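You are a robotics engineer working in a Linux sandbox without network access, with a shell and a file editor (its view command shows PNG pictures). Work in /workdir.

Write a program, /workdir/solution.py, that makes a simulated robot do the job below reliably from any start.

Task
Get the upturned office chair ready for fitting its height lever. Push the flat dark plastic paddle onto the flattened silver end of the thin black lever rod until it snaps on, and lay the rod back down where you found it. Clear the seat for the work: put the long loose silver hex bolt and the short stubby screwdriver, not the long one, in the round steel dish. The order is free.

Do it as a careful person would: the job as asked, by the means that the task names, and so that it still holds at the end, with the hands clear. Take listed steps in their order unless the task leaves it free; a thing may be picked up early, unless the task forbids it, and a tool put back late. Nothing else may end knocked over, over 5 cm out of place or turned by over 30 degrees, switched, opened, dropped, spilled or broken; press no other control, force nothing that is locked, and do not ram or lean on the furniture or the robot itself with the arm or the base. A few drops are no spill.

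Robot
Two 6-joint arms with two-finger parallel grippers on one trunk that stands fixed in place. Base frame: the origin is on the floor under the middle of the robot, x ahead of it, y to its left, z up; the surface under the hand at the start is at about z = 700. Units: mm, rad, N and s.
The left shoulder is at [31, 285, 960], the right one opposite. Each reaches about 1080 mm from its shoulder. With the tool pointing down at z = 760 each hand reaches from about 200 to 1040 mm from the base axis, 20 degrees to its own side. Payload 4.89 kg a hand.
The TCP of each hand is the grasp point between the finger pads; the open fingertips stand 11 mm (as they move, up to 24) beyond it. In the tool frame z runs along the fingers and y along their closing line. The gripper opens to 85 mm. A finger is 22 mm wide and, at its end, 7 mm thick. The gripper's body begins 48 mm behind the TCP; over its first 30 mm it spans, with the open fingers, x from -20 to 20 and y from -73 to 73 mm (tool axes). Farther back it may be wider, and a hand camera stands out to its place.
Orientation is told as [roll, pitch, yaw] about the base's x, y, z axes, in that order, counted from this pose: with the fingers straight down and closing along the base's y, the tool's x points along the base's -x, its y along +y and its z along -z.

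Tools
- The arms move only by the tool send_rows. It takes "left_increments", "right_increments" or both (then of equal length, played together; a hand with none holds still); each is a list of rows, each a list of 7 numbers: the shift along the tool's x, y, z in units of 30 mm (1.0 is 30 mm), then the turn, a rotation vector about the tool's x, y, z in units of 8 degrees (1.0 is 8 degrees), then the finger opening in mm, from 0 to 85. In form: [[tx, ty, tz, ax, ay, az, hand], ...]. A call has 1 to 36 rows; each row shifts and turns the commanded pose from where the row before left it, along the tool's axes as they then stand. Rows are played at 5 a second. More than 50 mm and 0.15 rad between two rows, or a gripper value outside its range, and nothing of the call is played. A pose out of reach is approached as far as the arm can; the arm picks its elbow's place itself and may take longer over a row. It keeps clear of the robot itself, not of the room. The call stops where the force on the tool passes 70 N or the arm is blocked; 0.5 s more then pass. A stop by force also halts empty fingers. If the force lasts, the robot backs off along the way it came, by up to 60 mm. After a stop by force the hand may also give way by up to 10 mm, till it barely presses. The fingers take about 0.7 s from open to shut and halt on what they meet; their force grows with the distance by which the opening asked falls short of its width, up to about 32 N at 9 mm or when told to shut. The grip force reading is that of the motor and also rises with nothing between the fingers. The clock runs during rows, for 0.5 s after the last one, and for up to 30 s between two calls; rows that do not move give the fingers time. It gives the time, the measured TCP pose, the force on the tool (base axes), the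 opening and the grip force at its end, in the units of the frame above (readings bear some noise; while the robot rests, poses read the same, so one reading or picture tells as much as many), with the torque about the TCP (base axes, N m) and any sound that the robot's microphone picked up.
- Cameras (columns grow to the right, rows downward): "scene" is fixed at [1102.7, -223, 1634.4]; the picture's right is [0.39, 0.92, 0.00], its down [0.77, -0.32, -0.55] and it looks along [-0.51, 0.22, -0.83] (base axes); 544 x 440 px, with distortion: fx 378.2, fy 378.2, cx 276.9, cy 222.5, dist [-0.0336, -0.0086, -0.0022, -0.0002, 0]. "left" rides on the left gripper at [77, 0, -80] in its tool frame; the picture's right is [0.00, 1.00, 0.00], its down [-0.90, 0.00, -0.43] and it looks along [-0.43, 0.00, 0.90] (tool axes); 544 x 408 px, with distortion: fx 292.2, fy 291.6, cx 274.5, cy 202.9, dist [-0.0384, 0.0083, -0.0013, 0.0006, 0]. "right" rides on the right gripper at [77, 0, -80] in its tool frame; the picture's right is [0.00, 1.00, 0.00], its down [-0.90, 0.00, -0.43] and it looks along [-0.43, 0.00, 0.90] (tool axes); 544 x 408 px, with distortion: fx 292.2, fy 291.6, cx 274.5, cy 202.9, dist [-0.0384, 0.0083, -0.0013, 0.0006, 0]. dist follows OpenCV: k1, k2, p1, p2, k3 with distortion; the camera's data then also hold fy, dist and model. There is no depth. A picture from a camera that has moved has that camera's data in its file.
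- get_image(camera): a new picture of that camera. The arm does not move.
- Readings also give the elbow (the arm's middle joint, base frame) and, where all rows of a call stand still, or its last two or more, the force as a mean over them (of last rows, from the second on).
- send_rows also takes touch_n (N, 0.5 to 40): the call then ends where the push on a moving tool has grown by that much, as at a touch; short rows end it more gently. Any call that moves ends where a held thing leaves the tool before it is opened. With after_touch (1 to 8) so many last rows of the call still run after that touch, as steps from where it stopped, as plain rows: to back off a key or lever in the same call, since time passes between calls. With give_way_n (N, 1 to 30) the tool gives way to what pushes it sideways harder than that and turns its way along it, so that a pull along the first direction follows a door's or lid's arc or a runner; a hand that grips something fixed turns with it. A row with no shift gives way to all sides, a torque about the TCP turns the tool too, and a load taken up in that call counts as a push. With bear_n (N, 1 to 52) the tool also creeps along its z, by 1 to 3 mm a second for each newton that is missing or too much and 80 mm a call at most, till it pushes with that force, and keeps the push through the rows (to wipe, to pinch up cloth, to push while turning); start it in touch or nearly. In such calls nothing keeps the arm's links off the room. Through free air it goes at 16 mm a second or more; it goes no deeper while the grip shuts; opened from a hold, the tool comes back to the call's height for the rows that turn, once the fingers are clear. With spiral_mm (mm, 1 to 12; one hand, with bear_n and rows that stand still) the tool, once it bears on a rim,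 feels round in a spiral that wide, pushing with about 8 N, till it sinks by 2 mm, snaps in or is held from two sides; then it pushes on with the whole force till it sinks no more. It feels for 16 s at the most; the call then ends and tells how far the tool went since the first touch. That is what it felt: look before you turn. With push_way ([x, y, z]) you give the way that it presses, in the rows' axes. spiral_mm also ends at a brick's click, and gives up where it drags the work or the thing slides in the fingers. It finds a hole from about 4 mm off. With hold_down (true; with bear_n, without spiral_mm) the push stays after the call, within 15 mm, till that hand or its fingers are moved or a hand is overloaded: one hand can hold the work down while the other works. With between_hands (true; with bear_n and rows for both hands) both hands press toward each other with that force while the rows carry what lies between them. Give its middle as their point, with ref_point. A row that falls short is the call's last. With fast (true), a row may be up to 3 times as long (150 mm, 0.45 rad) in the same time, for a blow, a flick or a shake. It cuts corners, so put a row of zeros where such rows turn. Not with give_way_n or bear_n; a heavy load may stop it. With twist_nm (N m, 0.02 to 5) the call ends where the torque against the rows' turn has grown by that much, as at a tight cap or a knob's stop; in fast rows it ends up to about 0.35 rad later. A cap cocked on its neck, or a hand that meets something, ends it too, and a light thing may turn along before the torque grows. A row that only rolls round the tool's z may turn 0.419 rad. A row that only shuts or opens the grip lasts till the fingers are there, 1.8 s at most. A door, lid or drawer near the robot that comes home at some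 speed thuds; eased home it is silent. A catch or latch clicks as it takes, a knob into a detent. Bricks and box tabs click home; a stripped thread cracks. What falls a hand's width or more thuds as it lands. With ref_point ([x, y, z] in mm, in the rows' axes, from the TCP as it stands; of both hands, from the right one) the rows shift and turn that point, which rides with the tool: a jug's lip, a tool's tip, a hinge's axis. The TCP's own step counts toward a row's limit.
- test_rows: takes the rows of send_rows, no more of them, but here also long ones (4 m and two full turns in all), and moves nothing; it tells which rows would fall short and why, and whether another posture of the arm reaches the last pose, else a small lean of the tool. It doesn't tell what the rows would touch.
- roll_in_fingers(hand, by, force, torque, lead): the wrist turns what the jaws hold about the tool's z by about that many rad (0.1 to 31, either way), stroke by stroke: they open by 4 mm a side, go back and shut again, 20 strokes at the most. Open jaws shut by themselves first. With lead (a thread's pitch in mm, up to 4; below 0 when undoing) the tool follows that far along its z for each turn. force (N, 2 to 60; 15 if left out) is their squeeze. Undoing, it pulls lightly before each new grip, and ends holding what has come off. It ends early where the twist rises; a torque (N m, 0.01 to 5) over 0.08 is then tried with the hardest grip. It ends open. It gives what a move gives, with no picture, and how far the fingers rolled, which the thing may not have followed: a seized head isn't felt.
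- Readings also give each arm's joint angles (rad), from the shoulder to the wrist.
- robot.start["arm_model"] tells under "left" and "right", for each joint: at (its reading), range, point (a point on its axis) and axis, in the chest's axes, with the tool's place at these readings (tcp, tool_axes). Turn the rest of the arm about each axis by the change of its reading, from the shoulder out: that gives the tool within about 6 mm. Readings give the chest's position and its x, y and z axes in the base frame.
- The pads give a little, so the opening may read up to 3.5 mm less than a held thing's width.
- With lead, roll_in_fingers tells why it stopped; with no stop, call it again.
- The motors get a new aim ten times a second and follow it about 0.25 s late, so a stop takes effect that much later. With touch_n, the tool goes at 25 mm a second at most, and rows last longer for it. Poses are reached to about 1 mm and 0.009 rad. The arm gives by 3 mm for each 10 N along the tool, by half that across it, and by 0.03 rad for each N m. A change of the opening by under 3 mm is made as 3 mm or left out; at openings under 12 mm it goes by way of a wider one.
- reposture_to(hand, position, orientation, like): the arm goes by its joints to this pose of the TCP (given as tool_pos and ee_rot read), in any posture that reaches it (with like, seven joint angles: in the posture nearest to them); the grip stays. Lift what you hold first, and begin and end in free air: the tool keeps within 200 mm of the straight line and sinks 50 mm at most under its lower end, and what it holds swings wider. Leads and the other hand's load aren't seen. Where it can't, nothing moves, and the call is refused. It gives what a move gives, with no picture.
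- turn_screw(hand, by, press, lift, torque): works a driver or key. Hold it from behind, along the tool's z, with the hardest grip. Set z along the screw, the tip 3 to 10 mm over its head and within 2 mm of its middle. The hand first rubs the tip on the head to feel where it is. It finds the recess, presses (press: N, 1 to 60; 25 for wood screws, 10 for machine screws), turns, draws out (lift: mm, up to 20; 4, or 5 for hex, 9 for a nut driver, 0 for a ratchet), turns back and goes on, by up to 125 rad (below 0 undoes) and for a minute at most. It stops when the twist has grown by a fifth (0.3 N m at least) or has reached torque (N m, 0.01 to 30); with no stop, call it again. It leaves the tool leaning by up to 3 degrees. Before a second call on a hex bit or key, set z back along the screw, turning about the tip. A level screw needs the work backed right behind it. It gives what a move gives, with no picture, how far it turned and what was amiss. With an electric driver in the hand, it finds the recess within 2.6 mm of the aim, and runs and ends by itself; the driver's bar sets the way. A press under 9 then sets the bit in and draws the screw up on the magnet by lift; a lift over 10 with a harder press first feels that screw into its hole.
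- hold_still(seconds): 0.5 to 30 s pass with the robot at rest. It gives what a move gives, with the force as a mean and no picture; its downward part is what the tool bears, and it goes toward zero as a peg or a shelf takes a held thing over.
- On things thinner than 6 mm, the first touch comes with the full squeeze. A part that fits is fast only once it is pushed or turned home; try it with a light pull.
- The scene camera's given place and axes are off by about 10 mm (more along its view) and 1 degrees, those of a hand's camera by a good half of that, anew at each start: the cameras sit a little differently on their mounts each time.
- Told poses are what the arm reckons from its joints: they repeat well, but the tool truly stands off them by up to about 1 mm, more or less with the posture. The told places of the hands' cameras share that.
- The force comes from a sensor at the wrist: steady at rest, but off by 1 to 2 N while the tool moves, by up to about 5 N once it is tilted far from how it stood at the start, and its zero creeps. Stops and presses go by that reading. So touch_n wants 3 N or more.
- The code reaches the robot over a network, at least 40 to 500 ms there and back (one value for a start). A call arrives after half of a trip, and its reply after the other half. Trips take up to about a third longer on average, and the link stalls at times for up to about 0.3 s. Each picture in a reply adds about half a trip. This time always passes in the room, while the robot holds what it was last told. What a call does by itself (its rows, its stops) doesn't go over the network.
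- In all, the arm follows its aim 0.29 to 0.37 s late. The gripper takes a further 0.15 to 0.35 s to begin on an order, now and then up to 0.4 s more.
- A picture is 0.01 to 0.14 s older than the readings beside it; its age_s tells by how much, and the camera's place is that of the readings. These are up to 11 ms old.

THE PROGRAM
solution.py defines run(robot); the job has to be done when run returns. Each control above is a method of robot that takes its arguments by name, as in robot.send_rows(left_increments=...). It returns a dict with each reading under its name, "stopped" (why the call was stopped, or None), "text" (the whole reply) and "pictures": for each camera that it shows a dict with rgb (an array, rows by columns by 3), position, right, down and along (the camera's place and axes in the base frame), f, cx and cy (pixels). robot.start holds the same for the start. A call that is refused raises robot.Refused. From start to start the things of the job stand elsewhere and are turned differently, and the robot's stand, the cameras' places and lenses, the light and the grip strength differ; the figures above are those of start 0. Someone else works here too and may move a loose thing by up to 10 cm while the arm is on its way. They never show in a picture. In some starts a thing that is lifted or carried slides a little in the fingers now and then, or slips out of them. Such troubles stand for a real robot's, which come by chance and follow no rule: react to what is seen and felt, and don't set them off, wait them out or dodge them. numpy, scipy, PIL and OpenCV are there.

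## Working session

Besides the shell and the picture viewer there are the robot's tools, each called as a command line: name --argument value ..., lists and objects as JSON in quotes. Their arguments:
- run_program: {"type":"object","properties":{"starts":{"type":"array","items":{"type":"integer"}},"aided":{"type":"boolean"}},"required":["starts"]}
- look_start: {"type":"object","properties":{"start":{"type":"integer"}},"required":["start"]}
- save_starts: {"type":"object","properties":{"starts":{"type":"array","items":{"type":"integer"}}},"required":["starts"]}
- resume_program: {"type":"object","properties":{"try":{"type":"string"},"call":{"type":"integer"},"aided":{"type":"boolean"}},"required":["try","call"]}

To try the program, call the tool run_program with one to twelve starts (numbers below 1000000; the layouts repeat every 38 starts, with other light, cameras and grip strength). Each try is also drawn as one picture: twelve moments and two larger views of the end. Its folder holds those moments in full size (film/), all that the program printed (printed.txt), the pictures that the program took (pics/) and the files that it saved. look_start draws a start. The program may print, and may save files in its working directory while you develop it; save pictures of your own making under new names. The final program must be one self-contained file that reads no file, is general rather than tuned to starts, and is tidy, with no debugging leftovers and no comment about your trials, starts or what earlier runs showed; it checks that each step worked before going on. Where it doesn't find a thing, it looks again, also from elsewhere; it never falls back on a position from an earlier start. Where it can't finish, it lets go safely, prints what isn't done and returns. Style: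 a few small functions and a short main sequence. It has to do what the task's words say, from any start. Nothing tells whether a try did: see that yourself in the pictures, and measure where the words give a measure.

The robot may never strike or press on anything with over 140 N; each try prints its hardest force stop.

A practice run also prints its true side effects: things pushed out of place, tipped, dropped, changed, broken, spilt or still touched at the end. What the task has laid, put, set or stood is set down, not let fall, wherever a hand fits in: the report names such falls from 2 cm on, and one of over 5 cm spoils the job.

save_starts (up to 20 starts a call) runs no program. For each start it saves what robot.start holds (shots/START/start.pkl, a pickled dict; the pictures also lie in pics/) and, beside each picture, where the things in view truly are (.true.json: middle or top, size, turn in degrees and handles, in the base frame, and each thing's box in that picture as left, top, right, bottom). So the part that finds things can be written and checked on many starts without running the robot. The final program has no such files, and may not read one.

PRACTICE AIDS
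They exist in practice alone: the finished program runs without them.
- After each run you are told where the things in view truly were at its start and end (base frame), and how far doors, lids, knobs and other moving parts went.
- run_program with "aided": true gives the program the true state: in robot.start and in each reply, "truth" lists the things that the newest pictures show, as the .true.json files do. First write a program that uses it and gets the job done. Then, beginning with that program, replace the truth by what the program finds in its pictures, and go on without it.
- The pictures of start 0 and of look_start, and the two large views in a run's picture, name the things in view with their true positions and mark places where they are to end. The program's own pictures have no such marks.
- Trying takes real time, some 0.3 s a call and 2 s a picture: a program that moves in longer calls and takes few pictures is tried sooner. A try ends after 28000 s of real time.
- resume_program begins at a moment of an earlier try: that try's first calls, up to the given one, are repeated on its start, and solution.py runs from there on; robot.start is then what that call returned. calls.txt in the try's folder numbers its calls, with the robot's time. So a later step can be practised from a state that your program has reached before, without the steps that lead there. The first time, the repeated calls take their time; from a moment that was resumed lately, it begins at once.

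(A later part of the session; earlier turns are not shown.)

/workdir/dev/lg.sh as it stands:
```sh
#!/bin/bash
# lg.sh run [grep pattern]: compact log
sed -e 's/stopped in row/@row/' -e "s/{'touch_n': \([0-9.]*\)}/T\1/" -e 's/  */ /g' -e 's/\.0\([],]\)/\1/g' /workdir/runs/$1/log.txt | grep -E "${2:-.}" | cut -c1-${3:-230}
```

run_program --starts '[100,101,102,103,104,105,106,107,108,109,110,111]'

```text
start 100: the program ran to its end; ended at 302 s after 137 calls; force stops 0; side effects: none; picture: runs/021_start100/film.png
truly, at the start (base frame, mm): height lever rod middle [536.0, -124.0, 708.0], turned -90.0 degrees; hex bolt middle [895.0, 230.0, 779.0], turned -27.0 degrees; steel parts dish middle [668.0, 110.0, 721.0], turned 9.0 degrees; stubby screwdriver middle [976.0, -11.0, 786.0], turned -169.0 degrees; castor middle [843.0, 190.0, 1229.0], turned -90.0 degrees; third castor wheel middle [843.0, 187.0, 1245.0], turned to -0.0 degrees (shut 0.0, open 360.0); lever paddle middle [591.0, -300.0, 707.0], turned -90.0 degrees; sponge middle [745.0, -410.0, 716.0]; worn castor middle [941.0, -124.0, 1229.0], turned -90.0 degrees; worn castor wheel middle [941.0, -127.0, 1245.0], turned to -0.0 degrees (shut 0.0, open 360.0); near left plate screw middle [1007.0, 196.0, 767.0], turned -75.0 degrees
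truly, at the end (base frame, mm): height lever rod middle [537.0, -125.0, 708.0], turned -90.0 degrees; hex bolt middle [682.0, 117.0, 723.0], turned -30.0 degrees; steel parts dish middle [668.0, 110.0, 721.0], turned 9.0 degrees; stubby screwdriver middle [656.0, 99.0, 730.0], turned 120.0 degrees
truly, parts that move: third castor wheel turns from 0 (shut) to 360 (open) degrees: -0 at the start, -0 to -0 on the way, -0 at the end; worn castor wheel turns from 0 (shut) to 360 (open) degrees: -0 at the start, -0 to -0 on the way, -0 at the end; tool drawer slides from 0 (shut) to 330 (open) mm: 0 at the start, 0 to 0 on the way, 0 at the end; tilt tension knob turns from 0 (shut) to 2160 (open) degrees: 720 at the start, 720 to 720 on the way, 720 at the end; gas lift socket turns from 0 (shut) to 12 (open) degrees: -0 at the start, -0 to -0 on the way, -0 at the end; lever keeper screw turns from 0 (shut) to 1080 (open) degrees: 0 at the start, 0 to 0 on the way, 0 at the end; keeper tab washer turns from 0 (shut) to 180 (open) degrees: -0 at the start, -0 to -0 on the way, -0 at the end; gas lift column slides from 0 (shut) to 100 (open) mm: 69.2 at the start, 69.2 to 69.4 on the way, 69.4 at the end

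start 101: the program ran to its end; ended at 672 s after 312 calls; force stops 0; side effects: none; picture: runs/021_start101/film.png
truly, at the start (base frame, mm): height lever rod middle [436.0, -74.0, 708.0], turned -90.0 degrees; hex bolt middle [850.0, 170.0, 779.0], turned -177.0 degrees; steel parts dish middle [497.0, 281.0, 721.0], turned -21.0 degrees; stubby screwdriver middle [1011.0, -11.0, 786.0], turned -75.0 degrees; castor middle [743.0, 240.0, 1229.0], turned -90.0 degrees; third castor wheel middle [743.0, 237.0, 1245.0], turned to -0.0 degrees (shut 0.0, open 360.0); sponge middle [645.0, -360.0, 716.0]; cross-head screwdriver middle [903.0, -244.0, 711.0], turned -22.0 degrees; lever paddle middle [491.0, -250.0, 707.0], turned -90.0 degrees; near left plate screw middle [907.0, 246.0, 767.0], turned -75.0 degrees; gas lift column middle [1008.0, 165.0, 1090.0], slid to 69.2 (shut 0.0, open 100.0); tilt tension knob middle [985.0, 247.0, 864.0], turned to 720.0 degrees (shut 0.0, open 2160.0); spray bottle trigger middle [644.0, -716.0, 925.0], turned to -0.0 degrees (shut 0.0, open 20.0); five-star base middle [1008.0, 165.0, 1168.0], turned to -0.0 degrees (shut 0.0, open 360.0)
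truly, at the end (base frame, mm): height lever rod middle [438.0, -76.0, 708.0], turned -90.0 degrees; hex bolt middle [516.0, 280.0, 721.0], turned -139.0 degrees; steel parts dish middle [497.0, 281.0, 721.0], turned -21.0 degrees; stubby screwdriver middle [485.0, 287.0, 730.0], turned -105.0 degrees; castor middle [743.0, 240.0, 1229.0], turned -90.0 degrees; third castor wheel middle [743.0, 237.0, 1245.0], turned to 0.0 degrees (shut 0.0, open 360.0); spray bottle trigger middle [644.0, -716.0, 925.0], turned to -0.0 degrees (shut 0.0, open 20.0)
truly, parts that move: third castor wheel turns from 0 (shut) to 360 (open) degrees: -0 at the start, -0 to -0 on the way, 0 at the end; gas lift column slides from 0 (shut) to 100 (open) mm: 69.2 at the start, 69.2 to 69.4 on the way, 69.4 at the end; tilt tension knob turns from 0 (shut) to 2160 (open) degrees: 720 at the start, 720 to 720 on the way, 720 at the end; spray bottle trigger turns from 0 (shut) to 20 (open) degrees: -0 at the start, -0 to -0 on the way, -0 at the end; five-star base turns from 0 (shut) to 360 (open) degrees: -0 at the start, -0 to -0 on the way, -0 at the end; worn castor wheel turns from 0 (shut) to 360 (open) degrees: -0 at the start, -0 to -0 on the way, -0 at the end; tool drawer slides from 0 (shut) to 330 (open) mm: 0 at the start, 0 to 0 on the way, 0 at the end; gas lift socket turns from 0 (shut) to 12 (open) degrees: -0 at the start, -0 to -0 on the way, -0 at the end

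start 102: the program ran to its end; ended at 327 s after 141 calls; force stops 0; side effects: none; picture: runs/021_start102/film.png
truly, at the start (base frame, mm): height lever rod middle [468.0, -7.0, 708.0], turned -135.0 degrees; hex bolt middle [1026.0, -40.0, 779.0], turned -102.0 degrees; steel parts dish middle [763.0, 322.0, 721.0], turned 42.0 degrees; stubby screwdriver middle [980.0, -403.0, 786.0], turned -33.0 degrees; worn castor middle [755.0, -293.0, 1229.0], turned -135.0 degrees; worn castor wheel middle [753.0, -296.0, 1245.0], turned to -0.0 degrees (shut 0.0, open 360.0); cross-head screwdriver middle [679.0, -457.0, 711.0], turned -67.0 degrees; sponge middle [414.0, -357.0, 716.0]; castor middle [907.0, -1.0, 1229.0], turned -135.0 degrees; third castor wheel middle [905.0, -4.0, 1245.0], turned to -0.0 degrees (shut 0.0, open 360.0); lever paddle middle [383.0, -171.0, 707.0], turned -135.0 degrees
truly, at the end (base frame, mm): height lever rod middle [470.0, -7.0, 708.0], turned -135.0 degrees; hex bolt middle [768.0, 325.0, 723.0], turned -103.0 degrees; steel parts dish middle [763.0, 320.0, 721.0], turned 41.0 degrees; stubby screwdriver middle [763.0, 281.0, 730.0], turned -9.0 degrees; spray bottle trigger middle [161.0, -608.0, 925.0], turned to -0.0 degrees (shut 0.0, open 20.0); worn castor wheel middle [753.0, -296.0, 1245.0], turned to -0.0 degrees (shut 0.0, open 360.0); worn castor middle [755.0, -293.0, 1229.0], turned -135.0 degrees
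truly, parts that move: worn castor wheel turns from 0 (shut) to 360 (open) degrees: -0 at the start, -0 to -0 on the way, -0 at the end; third castor wheel turns from 0 (shut) to 360 (open) degrees: -0 at the start, -0 to -0 on the way, -0 at the end; spray bottle trigger turns from 0 (shut) to 20 (open) degrees: -0 at the start, -0 to -0 on the way, -0 at the end; tool drawer slides from 0 (shut) to 330 (open) mm: 0 at the start, 0 to 0 on the way, 0 at the end; parts drawer slides from 0 (shut) to 330 (open) mm: 0 at the start, 0 to 0 on the way, 0 at the end; spare castor wheel turns from 0 (shut) to 360 (open) degrees: -0 at the start, -0 to -0 on the way, -0 at the end; lever keeper screw turns from 0 (shut) to 1080 (open) degrees: 0 at the start, 0 to 0 on the way, 0 at the end; keeper tab washer turns from 0 (shut) to 180 (open) degrees: -0 at the start, -0 to -0 on the way, -0 at the end

start 103: the program ran to its end; ended at 364 s after 167 calls; force stops 0; side effects: none; picture: runs/021_start103/film.png
truly, at the start (base frame, mm): height lever rod middle [536.0, -24.0, 708.0], turned -90.0 degrees; hex bolt middle [1035.0, 21.0, 779.0], turned -64.0 degrees; steel parts dish middle [529.0, 95.0, 721.0], turned -99.0 degrees; stubby screwdriver middle [994.0, 175.0, 786.0], turned 106.0 degrees; castor middle [842.0, 290.0, 1229.0], turned -90.0 degrees; third castor wheel middle [842.0, 287.0, 1245.0], turned to -0.0 degrees (shut 0.0, open 360.0); lever paddle middle [591.0, -200.0, 707.0], turned -90.0 degrees; sponge middle [745.0, -310.0, 716.0]
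truly, at the end (base frame, mm): height lever rod middle [536.0, -23.0, 708.0], turned -90.0 degrees; hex bolt middle [548.0, 89.0, 723.0], turned -77.0 degrees; steel parts dish middle [529.0, 95.0, 721.0], turned -98.0 degrees; stubby screwdriver middle [521.0, 97.0, 730.0], turned -1.0 degrees
truly, parts that move: third castor wheel turns from 0 (shut) to 360 (open) degrees: -0 at the start, -0 to -0 on the way, -0 at the end; tool drawer slides from 0 (shut) to 330 (open) mm: 0 at the start, 0 to 0 on the way, 0 at the end; worn castor wheel turns from 0 (shut) to 360 (open) degrees: -0 at the start, -0 to -0 on the way, -0 at the end; tilt tension knob turns from 0 (shut) to 2160 (open) degrees: 720 at the start, 720 to 720 on the way, 720 at the end; gas lift socket turns from 0 (shut) to 12 (open) degrees: -0 at the start, -0 to -0 on the way, -0 at the end; gas lift column slides from 0 (shut) to 100 (open) mm: 69.2 at the start, 69.2 to 69.4 on the way, 69.4 at the end; lever keeper screw turns from 0 (shut) to 1080 (open) degrees: 0 at the start, 0 to 0 on the way, 0 at the end; keeper tab washer turns from 0 (shut) to 180 (open) degrees: -0 at the start, -0 to -0 on the way, -0 at the end

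start 104: the program ran to its end; ended at 355 s after 148 calls; force stops 0; side effects: none; picture: runs/021_start104/film.png
truly, at the start (base frame, mm): height lever rod middle [536.0, -124.0, 708.0], turned -90.0 degrees; hex bolt middle [896.0, 155.0, 779.0], turned -57.0 degrees; steel parts dish middle [637.0, 52.0, 721.0], turned 93.0 degrees; stubby screwdriver middle [1024.0, -93.0, 786.0], turned -115.0 degrees; lever paddle middle [591.0, -300.0, 707.0], turned -90.0 degrees; sponge middle [745.0, -410.0, 716.0]; castor middle [843.0, 190.0, 1229.0], turned -90.0 degrees; third castor wheel middle [843.0, 187.0, 1245.0], turned to -0.0 degrees (shut 0.0, open 360.0); cross-head screwdriver middle [1003.0, -294.0, 711.0], turned -22.0 degrees; parts drawer middle [617.0, -470.0, 591.0], slid to 0.0 (shut 0.0, open 330.0); spray bottle trigger middle [744.0, -767.0, 925.0], turned to -0.0 degrees (shut 0.0, open 20.0); worn castor middle [941.0, -124.0, 1229.0], turned -90.0 degrees; worn castor wheel middle [941.0, -127.0, 1245.0], turned to -0.0 degrees (shut 0.0, open 360.0)
truly, at the end (base frame, mm): height lever rod middle [551.0, -124.0, 709.0], turned -90.0 degrees; hex bolt middle [653.0, 48.0, 723.0], turned -61.0 degrees; steel parts dish middle [637.0, 52.0, 721.0], turned 93.0 degrees; stubby screwdriver middle [620.0, 44.0, 730.0], turned 90.0 degrees
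truly, parts that move: third castor wheel turns from 0 (shut) to 360 (open) degrees: -0 at the start, -0 to -0 on the way, -0 at the end; parts drawer slides from 0 (shut) to 330 (open) mm: 0 at the start, 0 to 0 on the way, 0 at the end; spray bottle trigger turns from 0 (shut) to 20 (open) degrees: -0 at the start, -0 to -0 on the way, -0 at the end; worn castor wheel turns from 0 (shut) to 360 (open) degrees: -0 at the start, -0 to -0 on the way, 0 at the end; tool drawer slides from 0 (shut) to 330 (open) mm: 0 at the start, 0 to 0 on the way, 0 at the end; tilt tension knob turns from 0 (shut) to 2160 (open) degrees: 720 at the start, 720 to 720 on the way, 720 at the end; gas lift socket turns from 0 (shut) to 12 (open) degrees: -0 at the start, -0 to -0 on the way, -0 at the end; lever keeper screw turns from 0 (shut) to 1080 (open) degrees: 0 at the start, 0 to 0 on the way, 0 at the end

start 105: the program ran to its end; ended at 452 s after 198 calls; force stops 0; side effects: none; picture: runs/021_start105/film.png
truly, at the start (base frame, mm): height lever rod middle [586.0, -24.0, 708.0], turned -90.0 degrees; hex bolt middle [1000.0, 296.0, 779.0], turned 42.0 degrees; steel parts dish middle [685.0, 371.0, 721.0], turned -35.0 degrees; stubby screwdriver middle [1080.0, 155.0, 786.0], turned 5.0 degrees; castor middle [893.0, 290.0, 1229.0], turned -90.0 degrees; third castor wheel middle [893.0, 287.0, 1245.0], turned to -0.0 degrees (shut 0.0, open 360.0); lever paddle middle [641.0, -200.0, 707.0], turned -90.0 degrees
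truly, at the end (base frame, mm): height lever rod middle [583.0, -23.0, 708.0], turned -91.0 degrees; hex bolt middle [708.0, 373.0, 723.0], turned 59.0 degrees; steel parts dish middle [685.0, 371.0, 721.0], turned -35.0 degrees; stubby screwdriver middle [676.0, 387.0, 730.0], turned -105.0 degrees
truly, parts that move: third castor wheel turns from 0 (shut) to 360 (open) degrees: -0 at the start, -0 to -0 on the way, -0 at the end; tool drawer slides from 0 (shut) to 330 (open) mm: 0 at the start, 0 to 0 on the way, 0 at the end; worn castor wheel turns from 0 (shut) to 360 (open) degrees: 0 at the start, 0 to 0 on the way, -0 at the end; tilt tension knob turns from 0 (shut) to 2160 (open) degrees: 720 at the start, 720 to 720 on the way, 720 at the end; gas lift socket turns from 0 (shut) to 12 (open) degrees: -0 at the start, -0 to -0 on the way, -0 at the end; lever keeper screw turns from 0 (shut) to 1080 (open) degrees: 0 at the start, 0 to 0 on the way, 0 at the end; keeper tab washer turns from 0 (shut) to 180 (open) degrees: -0 at the start, -0 to -0 on the way, -0 at the end; gas lift column slides from 0 (shut) to 100 (open) mm: 69.2 at the start, 69.2 to 69.4 on the way, 69.4 at the end

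start 106: the program ran to its end; ended at 692 s after 314 calls; force stops 0; side effects: none; picture: runs/021_start106/film.png
truly, at the start (base frame, mm): height lever rod middle [586.0, -24.0, 708.0], turned -90.0 degrees; hex bolt middle [1035.0, 25.0, 779.0], turned -104.0 degrees; steel parts dish middle [573.0, 263.0, 721.0], turned 149.0 degrees; stubby screwdriver middle [984.0, 352.0, 786.0], turned 77.0 degrees; lever paddle middle [641.0, -200.0, 707.0], turned -90.0 degrees; castor middle [893.0, 290.0, 1229.0], turned -90.0 degrees; third castor wheel middle [893.0, 287.0, 1245.0], turned to -0.0 degrees (shut 0.0, open 360.0); sponge middle [795.0, -310.0, 716.0]; tool drawer middle [667.0, 164.0, 591.0], slid to 0.0 (shut 0.0, open 330.0)
truly, at the end (base frame, mm): height lever rod middle [587.0, -24.0, 708.0], turned -90.0 degrees; hex bolt middle [1112.0, 19.0, 779.0], turned -90.0 degrees; steel parts dish middle [573.0, 263.0, 721.0], turned 149.0 degrees; stubby screwdriver middle [586.0, 277.0, 730.0], turned 135.0 degrees
truly, parts that move: third castor wheel turns from 0 (shut) to 360 (open) degrees: -0 at the start, -0 to -0 on the way, -0 at the end; tool drawer slides from 0 (shut) to 330 (open) mm: 0 at the start, 0 to 0 on the way, 0 at the end; worn castor wheel turns from 0 (shut) to 360 (open) degrees: -0 at the start, -0 to -0 on the way, -0 at the end; tilt tension knob turns from 0 (shut) to 2160 (open) degrees: 720 at the start, 720 to 720 on the way, 720 at the end; gas lift socket turns from 0 (shut) to 12 (open) degrees: -0 at the start, -0 to -0 on the way, -0 at the end; gas lift column slides from 0 (shut) to 100 (open) mm: 69.2 at the start, 69.2 to 69.4 on the way, 69.4 at the end; five-star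 base turns from 0 (shut) to 360 (open) degrees: -0 at the start, -0 to -0 on the way, 0 at the end; lever keeper screw turns from 0 (shut) to 1080 (open) degrees: 0 at the start, 0 to 0 on the way, 0 at the end

start 107: the program ran to its end; ended at 341 s after 158 calls; force stops 0; side effects: none; picture: runs/021_start107/film.png
truly, at the start (base frame, mm): height lever rod middle [486.0, -74.0, 708.0], turned -90.0 degrees; hex bolt middle [955.0, -41.0, 779.0], turned 34.0 degrees; steel parts dish middle [582.0, 153.0, 721.0], turned 159.0 degrees; stubby screwdriver middle [939.0, 119.0, 786.0], turned -65.0 degrees; castor middle [793.0, 240.0, 1229.0], turned -90.0 degrees; third castor wheel middle [793.0, 237.0, 1245.0], turned to -0.0 degrees (shut 0.0, open 360.0); sponge middle [695.0, -360.0, 716.0]; lever paddle middle [541.0, -250.0, 707.0], turned -90.0 degrees; near left plate screw middle [957.0, 246.0, 767.0], turned -75.0 degrees; worn castor middle [891.0, -74.0, 1229.0], turned -90.0 degrees; worn castor wheel middle [891.0, -77.0, 1245.0], turned to -0.0 degrees (shut 0.0, open 360.0); cross-head screwdriver middle [953.0, -244.0, 711.0], turned -22.0 degrees; tilt tension knob middle [1035.0, 247.0, 864.0], turned to 720.0 degrees (shut 0.0, open 2160.0); gas lift socket middle [1050.0, 193.0, 849.0], turned to -0.0 degrees (shut 0.0, open 12.0); gas lift column middle [1058.0, 165.0, 1090.0], slid to 69.2 (shut 0.0, open 100.0); five-star base middle [1058.0, 165.0, 1168.0], turned to -0.0 degrees (shut 0.0, open 360.0)
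truly, at the end (base frame, mm): height lever rod middle [489.0, -74.0, 708.0], turned -90.0 degrees; hex bolt middle [600.0, 154.0, 723.0], turned 68.0 degrees; steel parts dish middle [582.0, 153.0, 721.0], turned 159.0 degrees; stubby screwdriver middle [567.0, 166.0, 730.0], turned -94.0 degrees
truly, parts that move: third castor wheel turns from 0 (shut) to 360 (open) degrees: -0 at the start, -0 to -0 on the way, -0 at the end; worn castor wheel turns from 0 (shut) to 360 (open) degrees: -0 at the start, -0 to -0 on the way, -0 at the end; tilt tension knob turns from 0 (shut) to 2160 (open) degrees: 720 at the start, 720 to 720 on the way, 720 at the end; gas lift socket turns from 0 (shut) to 12 (open) degrees: -0 at the start, -0 to -0 on the way, -0 at the end; gas lift column slides from 0 (shut) to 100 (open) mm: 69.2 at the start, 69.2 to 69.4 on the way, 69.4 at the end; five-star base turns from 0 (shut) to 360 (open) degrees: -0 at the start, -0 to -0 on the way, -0 at the end; tool drawer slides from 0 (shut) to 330 (open) mm: 0 at the start, 0 to 0 on the way, 0 at the end; lever keeper screw turns from 0 (shut) to 1080 (open) degrees: 0 at the start, 0 to 0 on the way, 0 at the end

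start 108: the program ran to its end; ended at 444 s after 251 calls; force stops 0; side effects: none; picture: runs/021_start108/film.png
truly, at the start (base frame, mm): height lever rod middle [586.0, -124.0, 708.0], turned -90.0 degrees; hex bolt middle [1054.0, -107.0, 779.0], turned -155.0 degrees; steel parts dish middle [747.0, 58.0, 721.0], turned -92.0 degrees; stubby screwdriver middle [975.0, 153.0, 786.0], turned -160.0 degrees; castor middle [893.0, 190.0, 1229.0], turned -90.0 degrees; third castor wheel middle [893.0, 187.0, 1245.0], turned to -0.0 degrees (shut 0.0, open 360.0); lever paddle middle [641.0, -300.0, 707.0], turned -90.0 degrees; sponge middle [795.0, -410.0, 716.0]; parts drawer middle [667.0, -470.0, 591.0], slid to 0.0 (shut 0.0, open 330.0)
truly, at the end (base frame, mm): height lever rod middle [588.0, -125.0, 708.0], turned -90.0 degrees; hex bolt middle [1123.0, -89.0, 779.0], turned -157.0 degrees; steel parts dish middle [747.0, 58.0, 721.0], turned -92.0 degrees; stubby screwdriver middle [744.0, 57.0, 730.0], turned -149.0 degrees
truly, parts that move: third castor wheel turns from 0 (shut) to 360 (open) degrees: -0 at the start, -0 to -0 on the way, -0 at the end; parts drawer slides from 0 (shut) to 330 (open) mm: 0 at the start, 0 to 0 on the way, 0 at the end; tool drawer slides from 0 (shut) to 330 (open) mm: 0 at the start, 0 to 0 on the way, 0 at the end; worn castor wheel turns from 0 (shut) to 360 (open) degrees: -0 at the start, -0 to -0 on the way, -0 at the end; tilt tension knob turns from 0 (shut) to 2160 (open) degrees: 720 at the start, 720 to 720 on the way, 720 at the end; gas lift socket turns from 0 (shut) to 12 (open) degrees: -0 at the start, -0 to -0 on the way, -0 at the end; gas lift column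 slides from 0 (shut) to 100 (open) mm: 69.2 at the start, 69.2 to 69.4 on the way, 69.4 at the end; lever keeper screw turns from 0 (shut) to 1080 (open) degrees: 0 at the start, 0 to 0 on the way, 0 at the end

start 109: the program ran to its end; ended at 354 s after 144 calls; force stops 0; side effects: none; picture: runs/021_start109/film.png
truly, at the start (base frame, mm): height lever rod middle [536.0, -24.0, 708.0], turned -90.0 degrees; hex bolt middle [973.0, 406.0, 779.0], turned -120.0 degrees; steel parts dish middle [577.0, 162.0, 721.0], turned -37.0 degrees; stubby screwdriver middle [1022.0, 68.0, 786.0], turned 99.0 degrees; castor middle [843.0, 290.0, 1229.0], turned -90.0 degrees; third castor wheel middle [843.0, 287.0, 1245.0], turned to -0.0 degrees (shut 0.0, open 360.0); sponge middle [745.0, -310.0, 716.0]; lever paddle middle [591.0, -200.0, 707.0], turned -90.0 degrees; worn castor middle [941.0, -24.0, 1229.0], turned -90.0 degrees; worn castor wheel middle [941.0, -27.0, 1245.0], turned to -0.0 degrees (shut 0.0, open 360.0); near left plate screw middle [1007.0, 296.0, 767.0], turned -75.0 degrees; cross-head screwdriver middle [1003.0, -194.0, 711.0], turned -22.0 degrees; tilt tension knob middle [1085.0, 297.0, 864.0], turned to 720.0 degrees (shut 0.0, open 2160.0)
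truly, at the end (base frame, mm): height lever rod middle [538.0, -27.0, 708.0], turned -90.0 degrees; hex bolt middle [592.0, 173.0, 723.0], turned -92.0 degrees; steel parts dish middle [577.0, 162.0, 721.0], turned -37.0 degrees; stubby screwdriver middle [563.0, 148.0, 730.0], turned -46.0 degrees
truly, parts that move: third castor wheel turns from 0 (shut) to 360 (open) degrees: -0 at the start, -0 to -0 on the way, -0 at the end; worn castor wheel turns from 0 (shut) to 360 (open) degrees: -0 at the start, -0 to -0 on the way, -0 at the end; tilt tension knob turns from 0 (shut) to 2160 (open) degrees: 720 at the start, 720 to 720 on the way, 720 at the end; tool drawer slides from 0 (shut) to 330 (open) mm: 0 at the start, 0 to 0 on the way, 0 at the end; lever keeper screw turns from 0 (shut) to 1080 (open) degrees: 0 at the start, 0 to 0 on the way, 0 at the end; gas lift socket turns from 0 (shut) to 12 (open) degrees: -0 at the start, -0 to -0 on the way, -0 at the end; gas lift column slides from 0 (shut) to 100 (open) mm: 69.2 at the start, 69.2 to 69.4 on the way, 69.4 at the end; keeper tab washer turns from 0 (shut) to 180 (open) degrees: -0 at the start, -0 to -0 on the way, -0 at the end

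start 110: the program ran to its end; ended at 292 s after 138 calls; force stops 0; side effects: none; picture: runs/021_start110/film.png
truly, at the start (base frame, mm): height lever rod middle [486.0, -74.0, 708.0], turned -90.0 degrees; hex bolt middle [849.0, 219.0, 779.0], turned -42.0 degrees; steel parts dish middle [596.0, 132.0, 721.0], turned 63.0 degrees; stubby screwdriver middle [965.0, -25.0, 786.0], turned 154.0 degrees; castor middle [793.0, 240.0, 1229.0], turned -90.0 degrees; third castor wheel middle [793.0, 237.0, 1245.0], turned to -0.0 degrees (shut 0.0, open 360.0); lever paddle middle [541.0, -250.0, 707.0], turned -90.0 degrees; sponge middle [695.0, -360.0, 716.0]; worn castor middle [891.0, -74.0, 1229.0], turned -90.0 degrees; worn castor wheel middle [891.0, -77.0, 1245.0], turned to -0.0 degrees (shut 0.0, open 360.0); near left plate screw middle [957.0, 246.0, 767.0], turned -75.0 degrees
truly, at the end (base frame, mm): height lever rod middle [487.0, -74.0, 708.0], turned -90.0 degrees; hex bolt middle [616.0, 138.0, 723.0], turned -46.0 degrees; steel parts dish middle [596.0, 132.0, 721.0], turned 63.0 degrees; stubby screwdriver middle [578.0, 136.0, 730.0], turned 105.0 degrees
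truly, parts that move: third castor wheel turns from 0 (shut) to 360 (open) degrees: -0 at the start, -0 to -0 on the way, -0 at the end; worn castor wheel turns from 0 (shut) to 360 (open) degrees: -0 at the start, -0 to -0 on the way, -0 at the end; tool drawer slides from 0 (shut) to 330 (open) mm: 0 at the start, 0 to 0 on the way, 0 at the end; tilt tension knob turns from 0 (shut) to 2160 (open) degrees: 720 at the start, 720 to 720 on the way, 720 at the end; gas lift socket turns from 0 (shut) to 12 (open) degrees: -0 at the start, -0 to -0 on the way, -0 at the end; gas lift column slides from 0 (shut) to 100 (open) mm: 69.2 at the start, 69.2 to 69.4 on the way, 69.4 at the end; keeper tab washer turns from 0 (shut) to 180 (open) degrees: -0 at the start, -0 to -0 on the way, -0 at the end; lever keeper screw turns from 0 (shut) to 1080 (open) degrees: 0 at the start, 0 to 0 on the way, 0 at the end

start 111: the program ran to its end; ended at 332 s after 153 calls; force stops 0; side effects: none; picture: runs/021_start111/film.png
truly, at the start (base frame, mm): height lever rod middle [486.0, -74.0, 708.0], turned -90.0 degrees; hex bolt middle [952.0, 75.0, 779.0], turned -111.0 degrees; steel parts dish middle [490.0, 297.0, 721.0], turned -170.0 degrees; stubby screwdriver middle [929.0, -11.0, 786.0], turned -5.0 degrees; worn castor middle [891.0, -74.0, 1229.0], turned -90.0 degrees; worn castor wheel middle [891.0, -77.0, 1245.0], turned to -0.0 degrees (shut 0.0, open 360.0); sponge middle [695.0, -360.0, 716.0]; lever paddle middle [541.0, -250.0, 707.0], turned -90.0 degrees; gas lift column middle [1058.0, 165.0, 1090.0], slid to 69.2 (shut 0.0, open 100.0); near left plate screw middle [957.0, 246.0, 767.0], turned -75.0 degrees; tilt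 tension knob middle [1035.0, 247.0, 864.0], turned to 720.0 degrees (shut 0.0, open 2160.0); five-star base middle [1058.0, 165.0, 1168.0], turned to -0.0 degrees (shut 0.0, open 360.0); cross-head screwdriver middle [953.0, -244.0, 711.0], turned -22.0 degrees
truly, at the end (base frame, mm): height lever rod middle [487.0, -72.0, 708.0], turned -90.0 degrees; hex bolt middle [493.0, 302.0, 723.0], turned -42.0 degrees; steel parts dish middle [490.0, 297.0, 721.0], turned -170.0 degrees; stubby screwdriver middle [478.0, 286.0, 730.0], turned 145.0 degrees
truly, parts that move: worn castor wheel turns from 0 (shut) to 360 (open) degrees: -0 at the start, -0 to -0 on the way, 0 at the end; gas lift column slides from 0 (shut) to 100 (open) mm: 69.2 at the start, 69.2 to 69.4 on the way, 69.4 at the end; tilt tension knob turns from 0 (shut) to 2160 (open) degrees: 720 at the start, 720 to 720 on the way, 720 at the end; five-star base turns from 0 (shut) to 360 (open) degrees: -0 at the start, -0 to -0 on the way, -0 at the end; third castor wheel turns from 0 (shut) to 360 (open) degrees: -0 at the start, -0 to -0 on the way, -0 at the end; tool drawer slides from 0 (shut) to 330 (open) mm: 0 at the start, 0 to 0 on the way, 0 at the end; gas lift socket turns from 0 (shut) to 12 (open) degrees: -0 at the start, -0 to -0 on the way, -0 at the end; parts drawer slides from 0 (shut) to 330 (open) mm: 0 at the start, 0 to 0 on the way, 0 at the end
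```

```bash
cd /workdir; for s in 106 108; do echo == $s; dev/lg.sh 021_start$s 'PICK|PRINT|left the tool|pushed|reach|sight bolt r130|still' 110 | sed -e 's/ roll0//' | uniq | head -32; done; for s in 100 101 102 103 104 105 107 109 110 111; do echo == $s; dev/lg.sh 021_start$s 'PRINT' 90 | uniq -c; done
```

```text
== 106
 #39 sight bolt r130 (1035.9,25.3,770 y-102.2 s0.92) 
#39 PICK bolt left tilt45 sk0 (0, 6, 58, 76, 90, 30.0) hv90 c63
 #41 still bolt True 
PRINT Trouble: the bolt does not sit between the fingers.
 #56 sight bolt r130 (1113.8,18.7,770 y-90.5 s0.94) 
 #61 sight bolt r130 (1114,18.8,770 y-88.7 s0.89) 
PRINT Trouble: no hand can take the bolt to the dish.
 #68 sight bolt r130 (1113.8,18.8,770 y-89.8 s0.92) 
PRINT Trouble: no hand can take the bolt to the dish.
 #75 sight bolt r130 (1113.8,18.5,770 y-89.7 s0.92) 
PRINT Trouble: no hand can take the bolt to the dish.
 #82 sight bolt r130 (1114.2,18.8,770 y-89.8 s0.93) 
PRINT Trouble: no hand can take the bolt to the dish.
 #89 sight bolt r130 (1113.8,18.6,770 y-89.6 s0.93) 
PRINT Trouble: no hand can take the bolt to the dish.
 #96 sight bolt r130 (1113.6,18.7,770 y-89.9 s0.92) 
PRINT Trouble: no hand can take the bolt to the dish.
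 #103 sight bolt r130 (1113.8,18.9,770 y-89.5 s0.93) 
PRINT Trouble: no hand can take the bolt to the dish.
 #110 sight bolt r130 (1113.8,18.7,770 y-89.9 s0.92) 
PRINT Trouble: no hand can take the bolt to the dish.
 #117 sight bolt r130 (1114,18.6,770 y-89.8 s0.92) 
PRINT Trouble: no hand can take the bolt to the dish.
#122 PICK stubby left tilt10 roll10 sk0 (-20, 15, 32, 52, 0, 0.0) hv45 c21
 #124 still stubby True 
#148 PICK rod left tilt0 sk0 (-20, 7.2, 8, 30, 0, 0.0) hv90 c4
 #151 still rod True 
#157 PICK paddle right tilt30 sk0 (-12, 7, 46, 66, 0, 0.0) hv90 c20
 #159 still paddle True 
pushed False
PRINT Trouble: the paddle did not go on.
#200 PICK rod left tilt0 sk0 (-20, 7.2, 8, 30, 0, 0.0) hv90 c4
== 108
 #38 sight bolt r130 (1124.5,-87.2,770 y-154.2 s0.83) 
 #42 sight bolt r130 (1127.1,-86.6,770 y-155.0 s0.83) 
PRINT Trouble: no hand can take the bolt to the dish.
 #49 sight bolt r130 (1123.7,-88.8,770 y-157.2 s0.89) 
PRINT Trouble: no hand can take the bolt to the dish.
 #56 sight bolt r130 (1122.7,-89,770 y-157.6 s0.90) 
PRINT Trouble: no hand can take the bolt to the dish.
 #63 sight bolt r130 (1123.3,-88.8,770 y-157.4 s0.89) 
PRINT Trouble: no hand can take the bolt to the dish.
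 #70 sight bolt r130 (1123.2,-88.8,770 y-157.8 s0.90) 
PRINT Trouble: no hand can take the bolt to the dish.
 #77 sight bolt r130 (1123.3,-88.8,770 y-157.9 s0.89) 
PRINT Trouble: no hand can take the bolt to the dish.
 #84 sight bolt r130 (1123.4,-88.6,770 y-158.2 s0.90) 
PRINT Trouble: no hand can take the bolt to the dish.
 #91 sight bolt r130 (1123.4,-88.8,770 y-157.6 s0.88) 
PRINT Trouble: no hand can take the bolt to the dish.
 #98 sight bolt r130 (1123.6,-88.7,770 y-157.7 s0.89) 
PRINT Trouble: no hand can take the bolt to the dish.
 #105 sight bolt r130 (1123.6,-88.6,770 y-157.6 s0.88) 
PRINT Trouble: no hand can take the bolt to the dish.
#111 PICK stubby left tilt30 sk0 (-20, 15, 32, 52, 0, 0.0) hv90 c12
 #113 still stubby True 
#136 PICK rod left tilt10 sk0 (-20, 7.2, 8, 30, 0, 0.0) hv90 c16
 #138 still rod True 
#144 PICK paddle right tilt0 sk0 (-12, 7, 46, 66, 0, 0.0) hv90 c3
 #146 still paddle True 
pushed True
 #180 sight bolt r130 (1124,-87.8,770 y-153.8 s0.85) 
PRINT Trouble: no hand can take the bolt to the dish.
 #187 sight bolt r130 (1124.3,-87.4,770 y-154.6 s0.84) 
PRINT Trouble: no hand can take the bolt to the dish.
== 100
      1 PRINT Done.
== 101
      3 PRINT Trouble: the paddle did not go on.
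      1 PRINT Done.
== 102
      1 PRINT Done.
== 103
      1 PRINT Done.
== 104
      1 PRINT Done.
== 105
      1 PRINT Trouble: the paddle did not go on.
      1 PRINT Done.
== 107
      1 PRINT Trouble: the bolt does not sit between the fingers.
      1 PRINT Done.
== 109
      1 PRINT Done.
== 110
      1 PRINT Done.
== 111
      1 PRINT Done.
```

```bash
cd /workdir; ls; wc -l src/*; cat src/a_base.py
```

```text
dev
pics
runs
shots
solution.py
src
start0
v
  148 src/a_base.py
  206 src/b_view.py
  117 src/c_looks.py
  113 src/d_room.py
  213 src/e_body.py
  103 src/f_find.py
  173 src/g_grasp.py
  288 src/h_task.py
 1361 total
"""Fit the paddle to the height lever and clear the bolt and the stubby screwdriver into the dish.

Lengths are in mm and forces in N. Angles are in degrees, except for the arms' joints.
"""
import contextlib
import functools
import itertools
from collections import Counter, namedtuple

import cv2
import numpy as np
from scipy import ndimage
from scipy.optimize import least_squares
from scipy.spatial.transform import Rotation

HANDS = ('left', 'right')
FOR_THE_DISH = ('bolt', 'stubby')
UP = np.array([0., 0., 1.])
DOWN = np.diag([-1., 1., -1.])      # the tool's axes with the fingers straight down
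BENCH = 700.                        # height of the bench top
SEAT = BENCH + 70                   # height of the seat's upturned underside
DISH_FLOOR = BENCH + 14


class Trouble(Exception):
    """A step did not work."""


class Missing(Trouble):
    """A thing is nowhere to be seen."""


# ---------------------------------------------------------------- geometry

def turn(axis, degrees):
    """Rotation matrices about one base axis."""
    return Rotation.from_rotvec(np.multiply.outer(degrees, np.eye(3)['xyz'.index(axis)]), degrees=True).as_matrix()


def unit(v):
    return v / np.linalg.norm(v, axis=-1, keepdims=True)


def dot(a, b):
    return np.sum(a * b, axis=-1)


def wrap(degrees):
    return (degrees + 180) % 360 - 180


def grid(*choices):
    """Every combination of the choices, as one array for each."""
    return np.array(list(itertools.product(*choices)), float).T


class Place(namedtuple('Place', 'x y z yaw score', defaults=[0.])):
    """Where a thing lies: its middle on the surface that bears it, and its heading."""

    @property
    def point(self):
        return np.array([self.x, self.y, self.z])

    def world(self, points):
        return np.asarray(points, float) @ turn('z', self.yaw).T + self.point

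    def local(self, points):
        return (points - self.point) @ turn('z', self.yaw)

    def apart(self, other):
        return float(np.hypot(self.x - other[0], self.y - other[1]))


# ---------------------------------------------------------------- the arms as chains of balls

def finger_reach(gap):
    """How far the fingertips stand beyond the TCP."""
    return np.sqrt(57.5 ** 2 - (gap / 2 - 5.5) ** 2) - 33


def finger_balls(gap):
    """Balls (x, y, z, radius) in the tool frame that fill the fingers and their linkage."""
    tip, y = finger_reach(gap), gap / 2
    balls = [(x, y + 3.5, tip - back, 3.5) for x in (-7.5, 0, 7.5) for back in (3.5, 11)]
    balls += [(x, y + 6, tip - back, 7) for x in (-5, 5) for back in (21, 32)]
    balls += [(x, y + 18, tip - 49, 15) for x in (-6, 6)]
    balls += [(0, y / 2 + 42, -54, 19), (0, y / 2 + 12, -52, 21), (0, 56, -76, 20)]
    return np.array(balls + [(x, -y, z, r) for x, y, z, r in balls])


PALM_BALLS = np.array([(0, 0, -95, 44), (0, 0, -135, 46), (55, 0, -108, 22), (82, 0, -92, 30)], float)


class Arm:
    """Inverse kinematics of one arm, elbow up.

    A posture is seven numbers: the TCP, the way the fingers point, and the last joint's angle.
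    Straight lines between postures never run that joint past its stops.
    """
    UPPER, FORE, OFFSET, WRIST, HAND = 425., 392., 134., 100., 242.

    def __init__(self, name, start):
        model = start['arm_model'][name]
        self.side = 1 if name == 'right' else -1
        self.base = np.array(start['chest position']) + model['point'][0]
        self.roll_limit = model['range'][6][1] - 0.06

    def solve(self, tcp, along):
        """The links' balls, the tool's x with the last joint at zero, and the elbow's bend (0 if out of reach)."""
        hub = tcp - self.HAND * along
        rel = hub - self.base
        span = np.maximum(np.hypot(rel[:, 0], rel[:, 1]), self.OFFSET + 1)
        bearing = np.arctan2(rel[:, 1], rel[:, 0]) - self.side * np.arcsin(self.OFFSET / span)
        out = np.stack([np.cos(bearing), np.sin(bearing), 0 * bearing], -1)
        inward = self.side * np.cross(UP, out)
        ahead = self.side * unit(np.cross(along, inward))
        wrist = hub - self.WRIST * ahead - self.OFFSET * inward
        far, high = dot(wrist - self.base, out), wrist[:, 2] - self.base[2]
        bend = np.arccos(np.clip((far ** 2 + high ** 2 - self.UPPER ** 2 - self.FORE ** 2)
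                                 / (2 * self.UPPER * self.FORE), -1, 1))
        rise = np.arctan2(high, far) + np.arctan2(self.FORE * np.sin(bend), self.UPPER + self.FORE * np.cos(bend))
        elbow = self.base + self.UPPER * (np.cos(rise)[:, None] * out + np.sin(rise)[:, None] * UP)
        links = [(self.base + 138 * inward, elbow + 138 * inward, 6, 66), (elbow + 70 * inward, elbow, 2, 68),
                 (elbow + 7 * inward, wrist + 7 * inward, 9, 52), (wrist - 13 * inward, wrist + 110 * inward, 4, 51),
                 (hub - 112 * ahead, hub, 4, 51), (hub - 22 * along, hub + 70 * along, 3, 51)]
        balls = [np.c_[a + t * (b - a), np.full(len(a), r)] for a, b, n, r in links for t in np.linspace(0, 1, n)]
        usable = (bend < 2.75) & (np.abs(dot(along, inward)) < 0.9) & (dot(ahead, out) > -0.2)
        return np.stack(balls, 1), -ahead, bend * usable

    def postures(self, tcp, axes):
        """The postures for tool poses."""
        tcp, axes = np.reshape(tcp, (-1, 3)), np.reshape(axes, (-1, 3, 3))
        along = axes[:, :, 2]
        zero = self.solve(tcp, along)[1]
        return np.c_[tcp, along, np.arctan2(dot(np.cross(zero, axes[:, :, 0]), along), dot(zero, axes[:, :, 0]))]

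    def unfold(self, postures):
        """The tool's axes, the links' balls and the elbow's bend (0 where the arm cannot stand so)."""
        along, roll = unit(postures[:, 3:6]), postures[:, 6:]
        links, zero, bend = self.solve(postures[:, :3], along)
        x = np.cos(roll) * zero + np.sin(roll) * np.cross(along, zero)
        return np.stack([x, np.cross(along, x), along], -1), links, bend * (np.abs(roll[:, 0]) < self.roll_limit)


def carried(balls, tcp, axes):
    """Balls given in the tool frame, in the base frame for each tool pose."""
    centres = tcp[:, None] + balls[:, :3] @ np.swapaxes(axes, 1, 2)
    return np.concatenate([centres, np.broadcast_to(balls[:, 3:], centres.shape[:2] + (1,))], -1)
```

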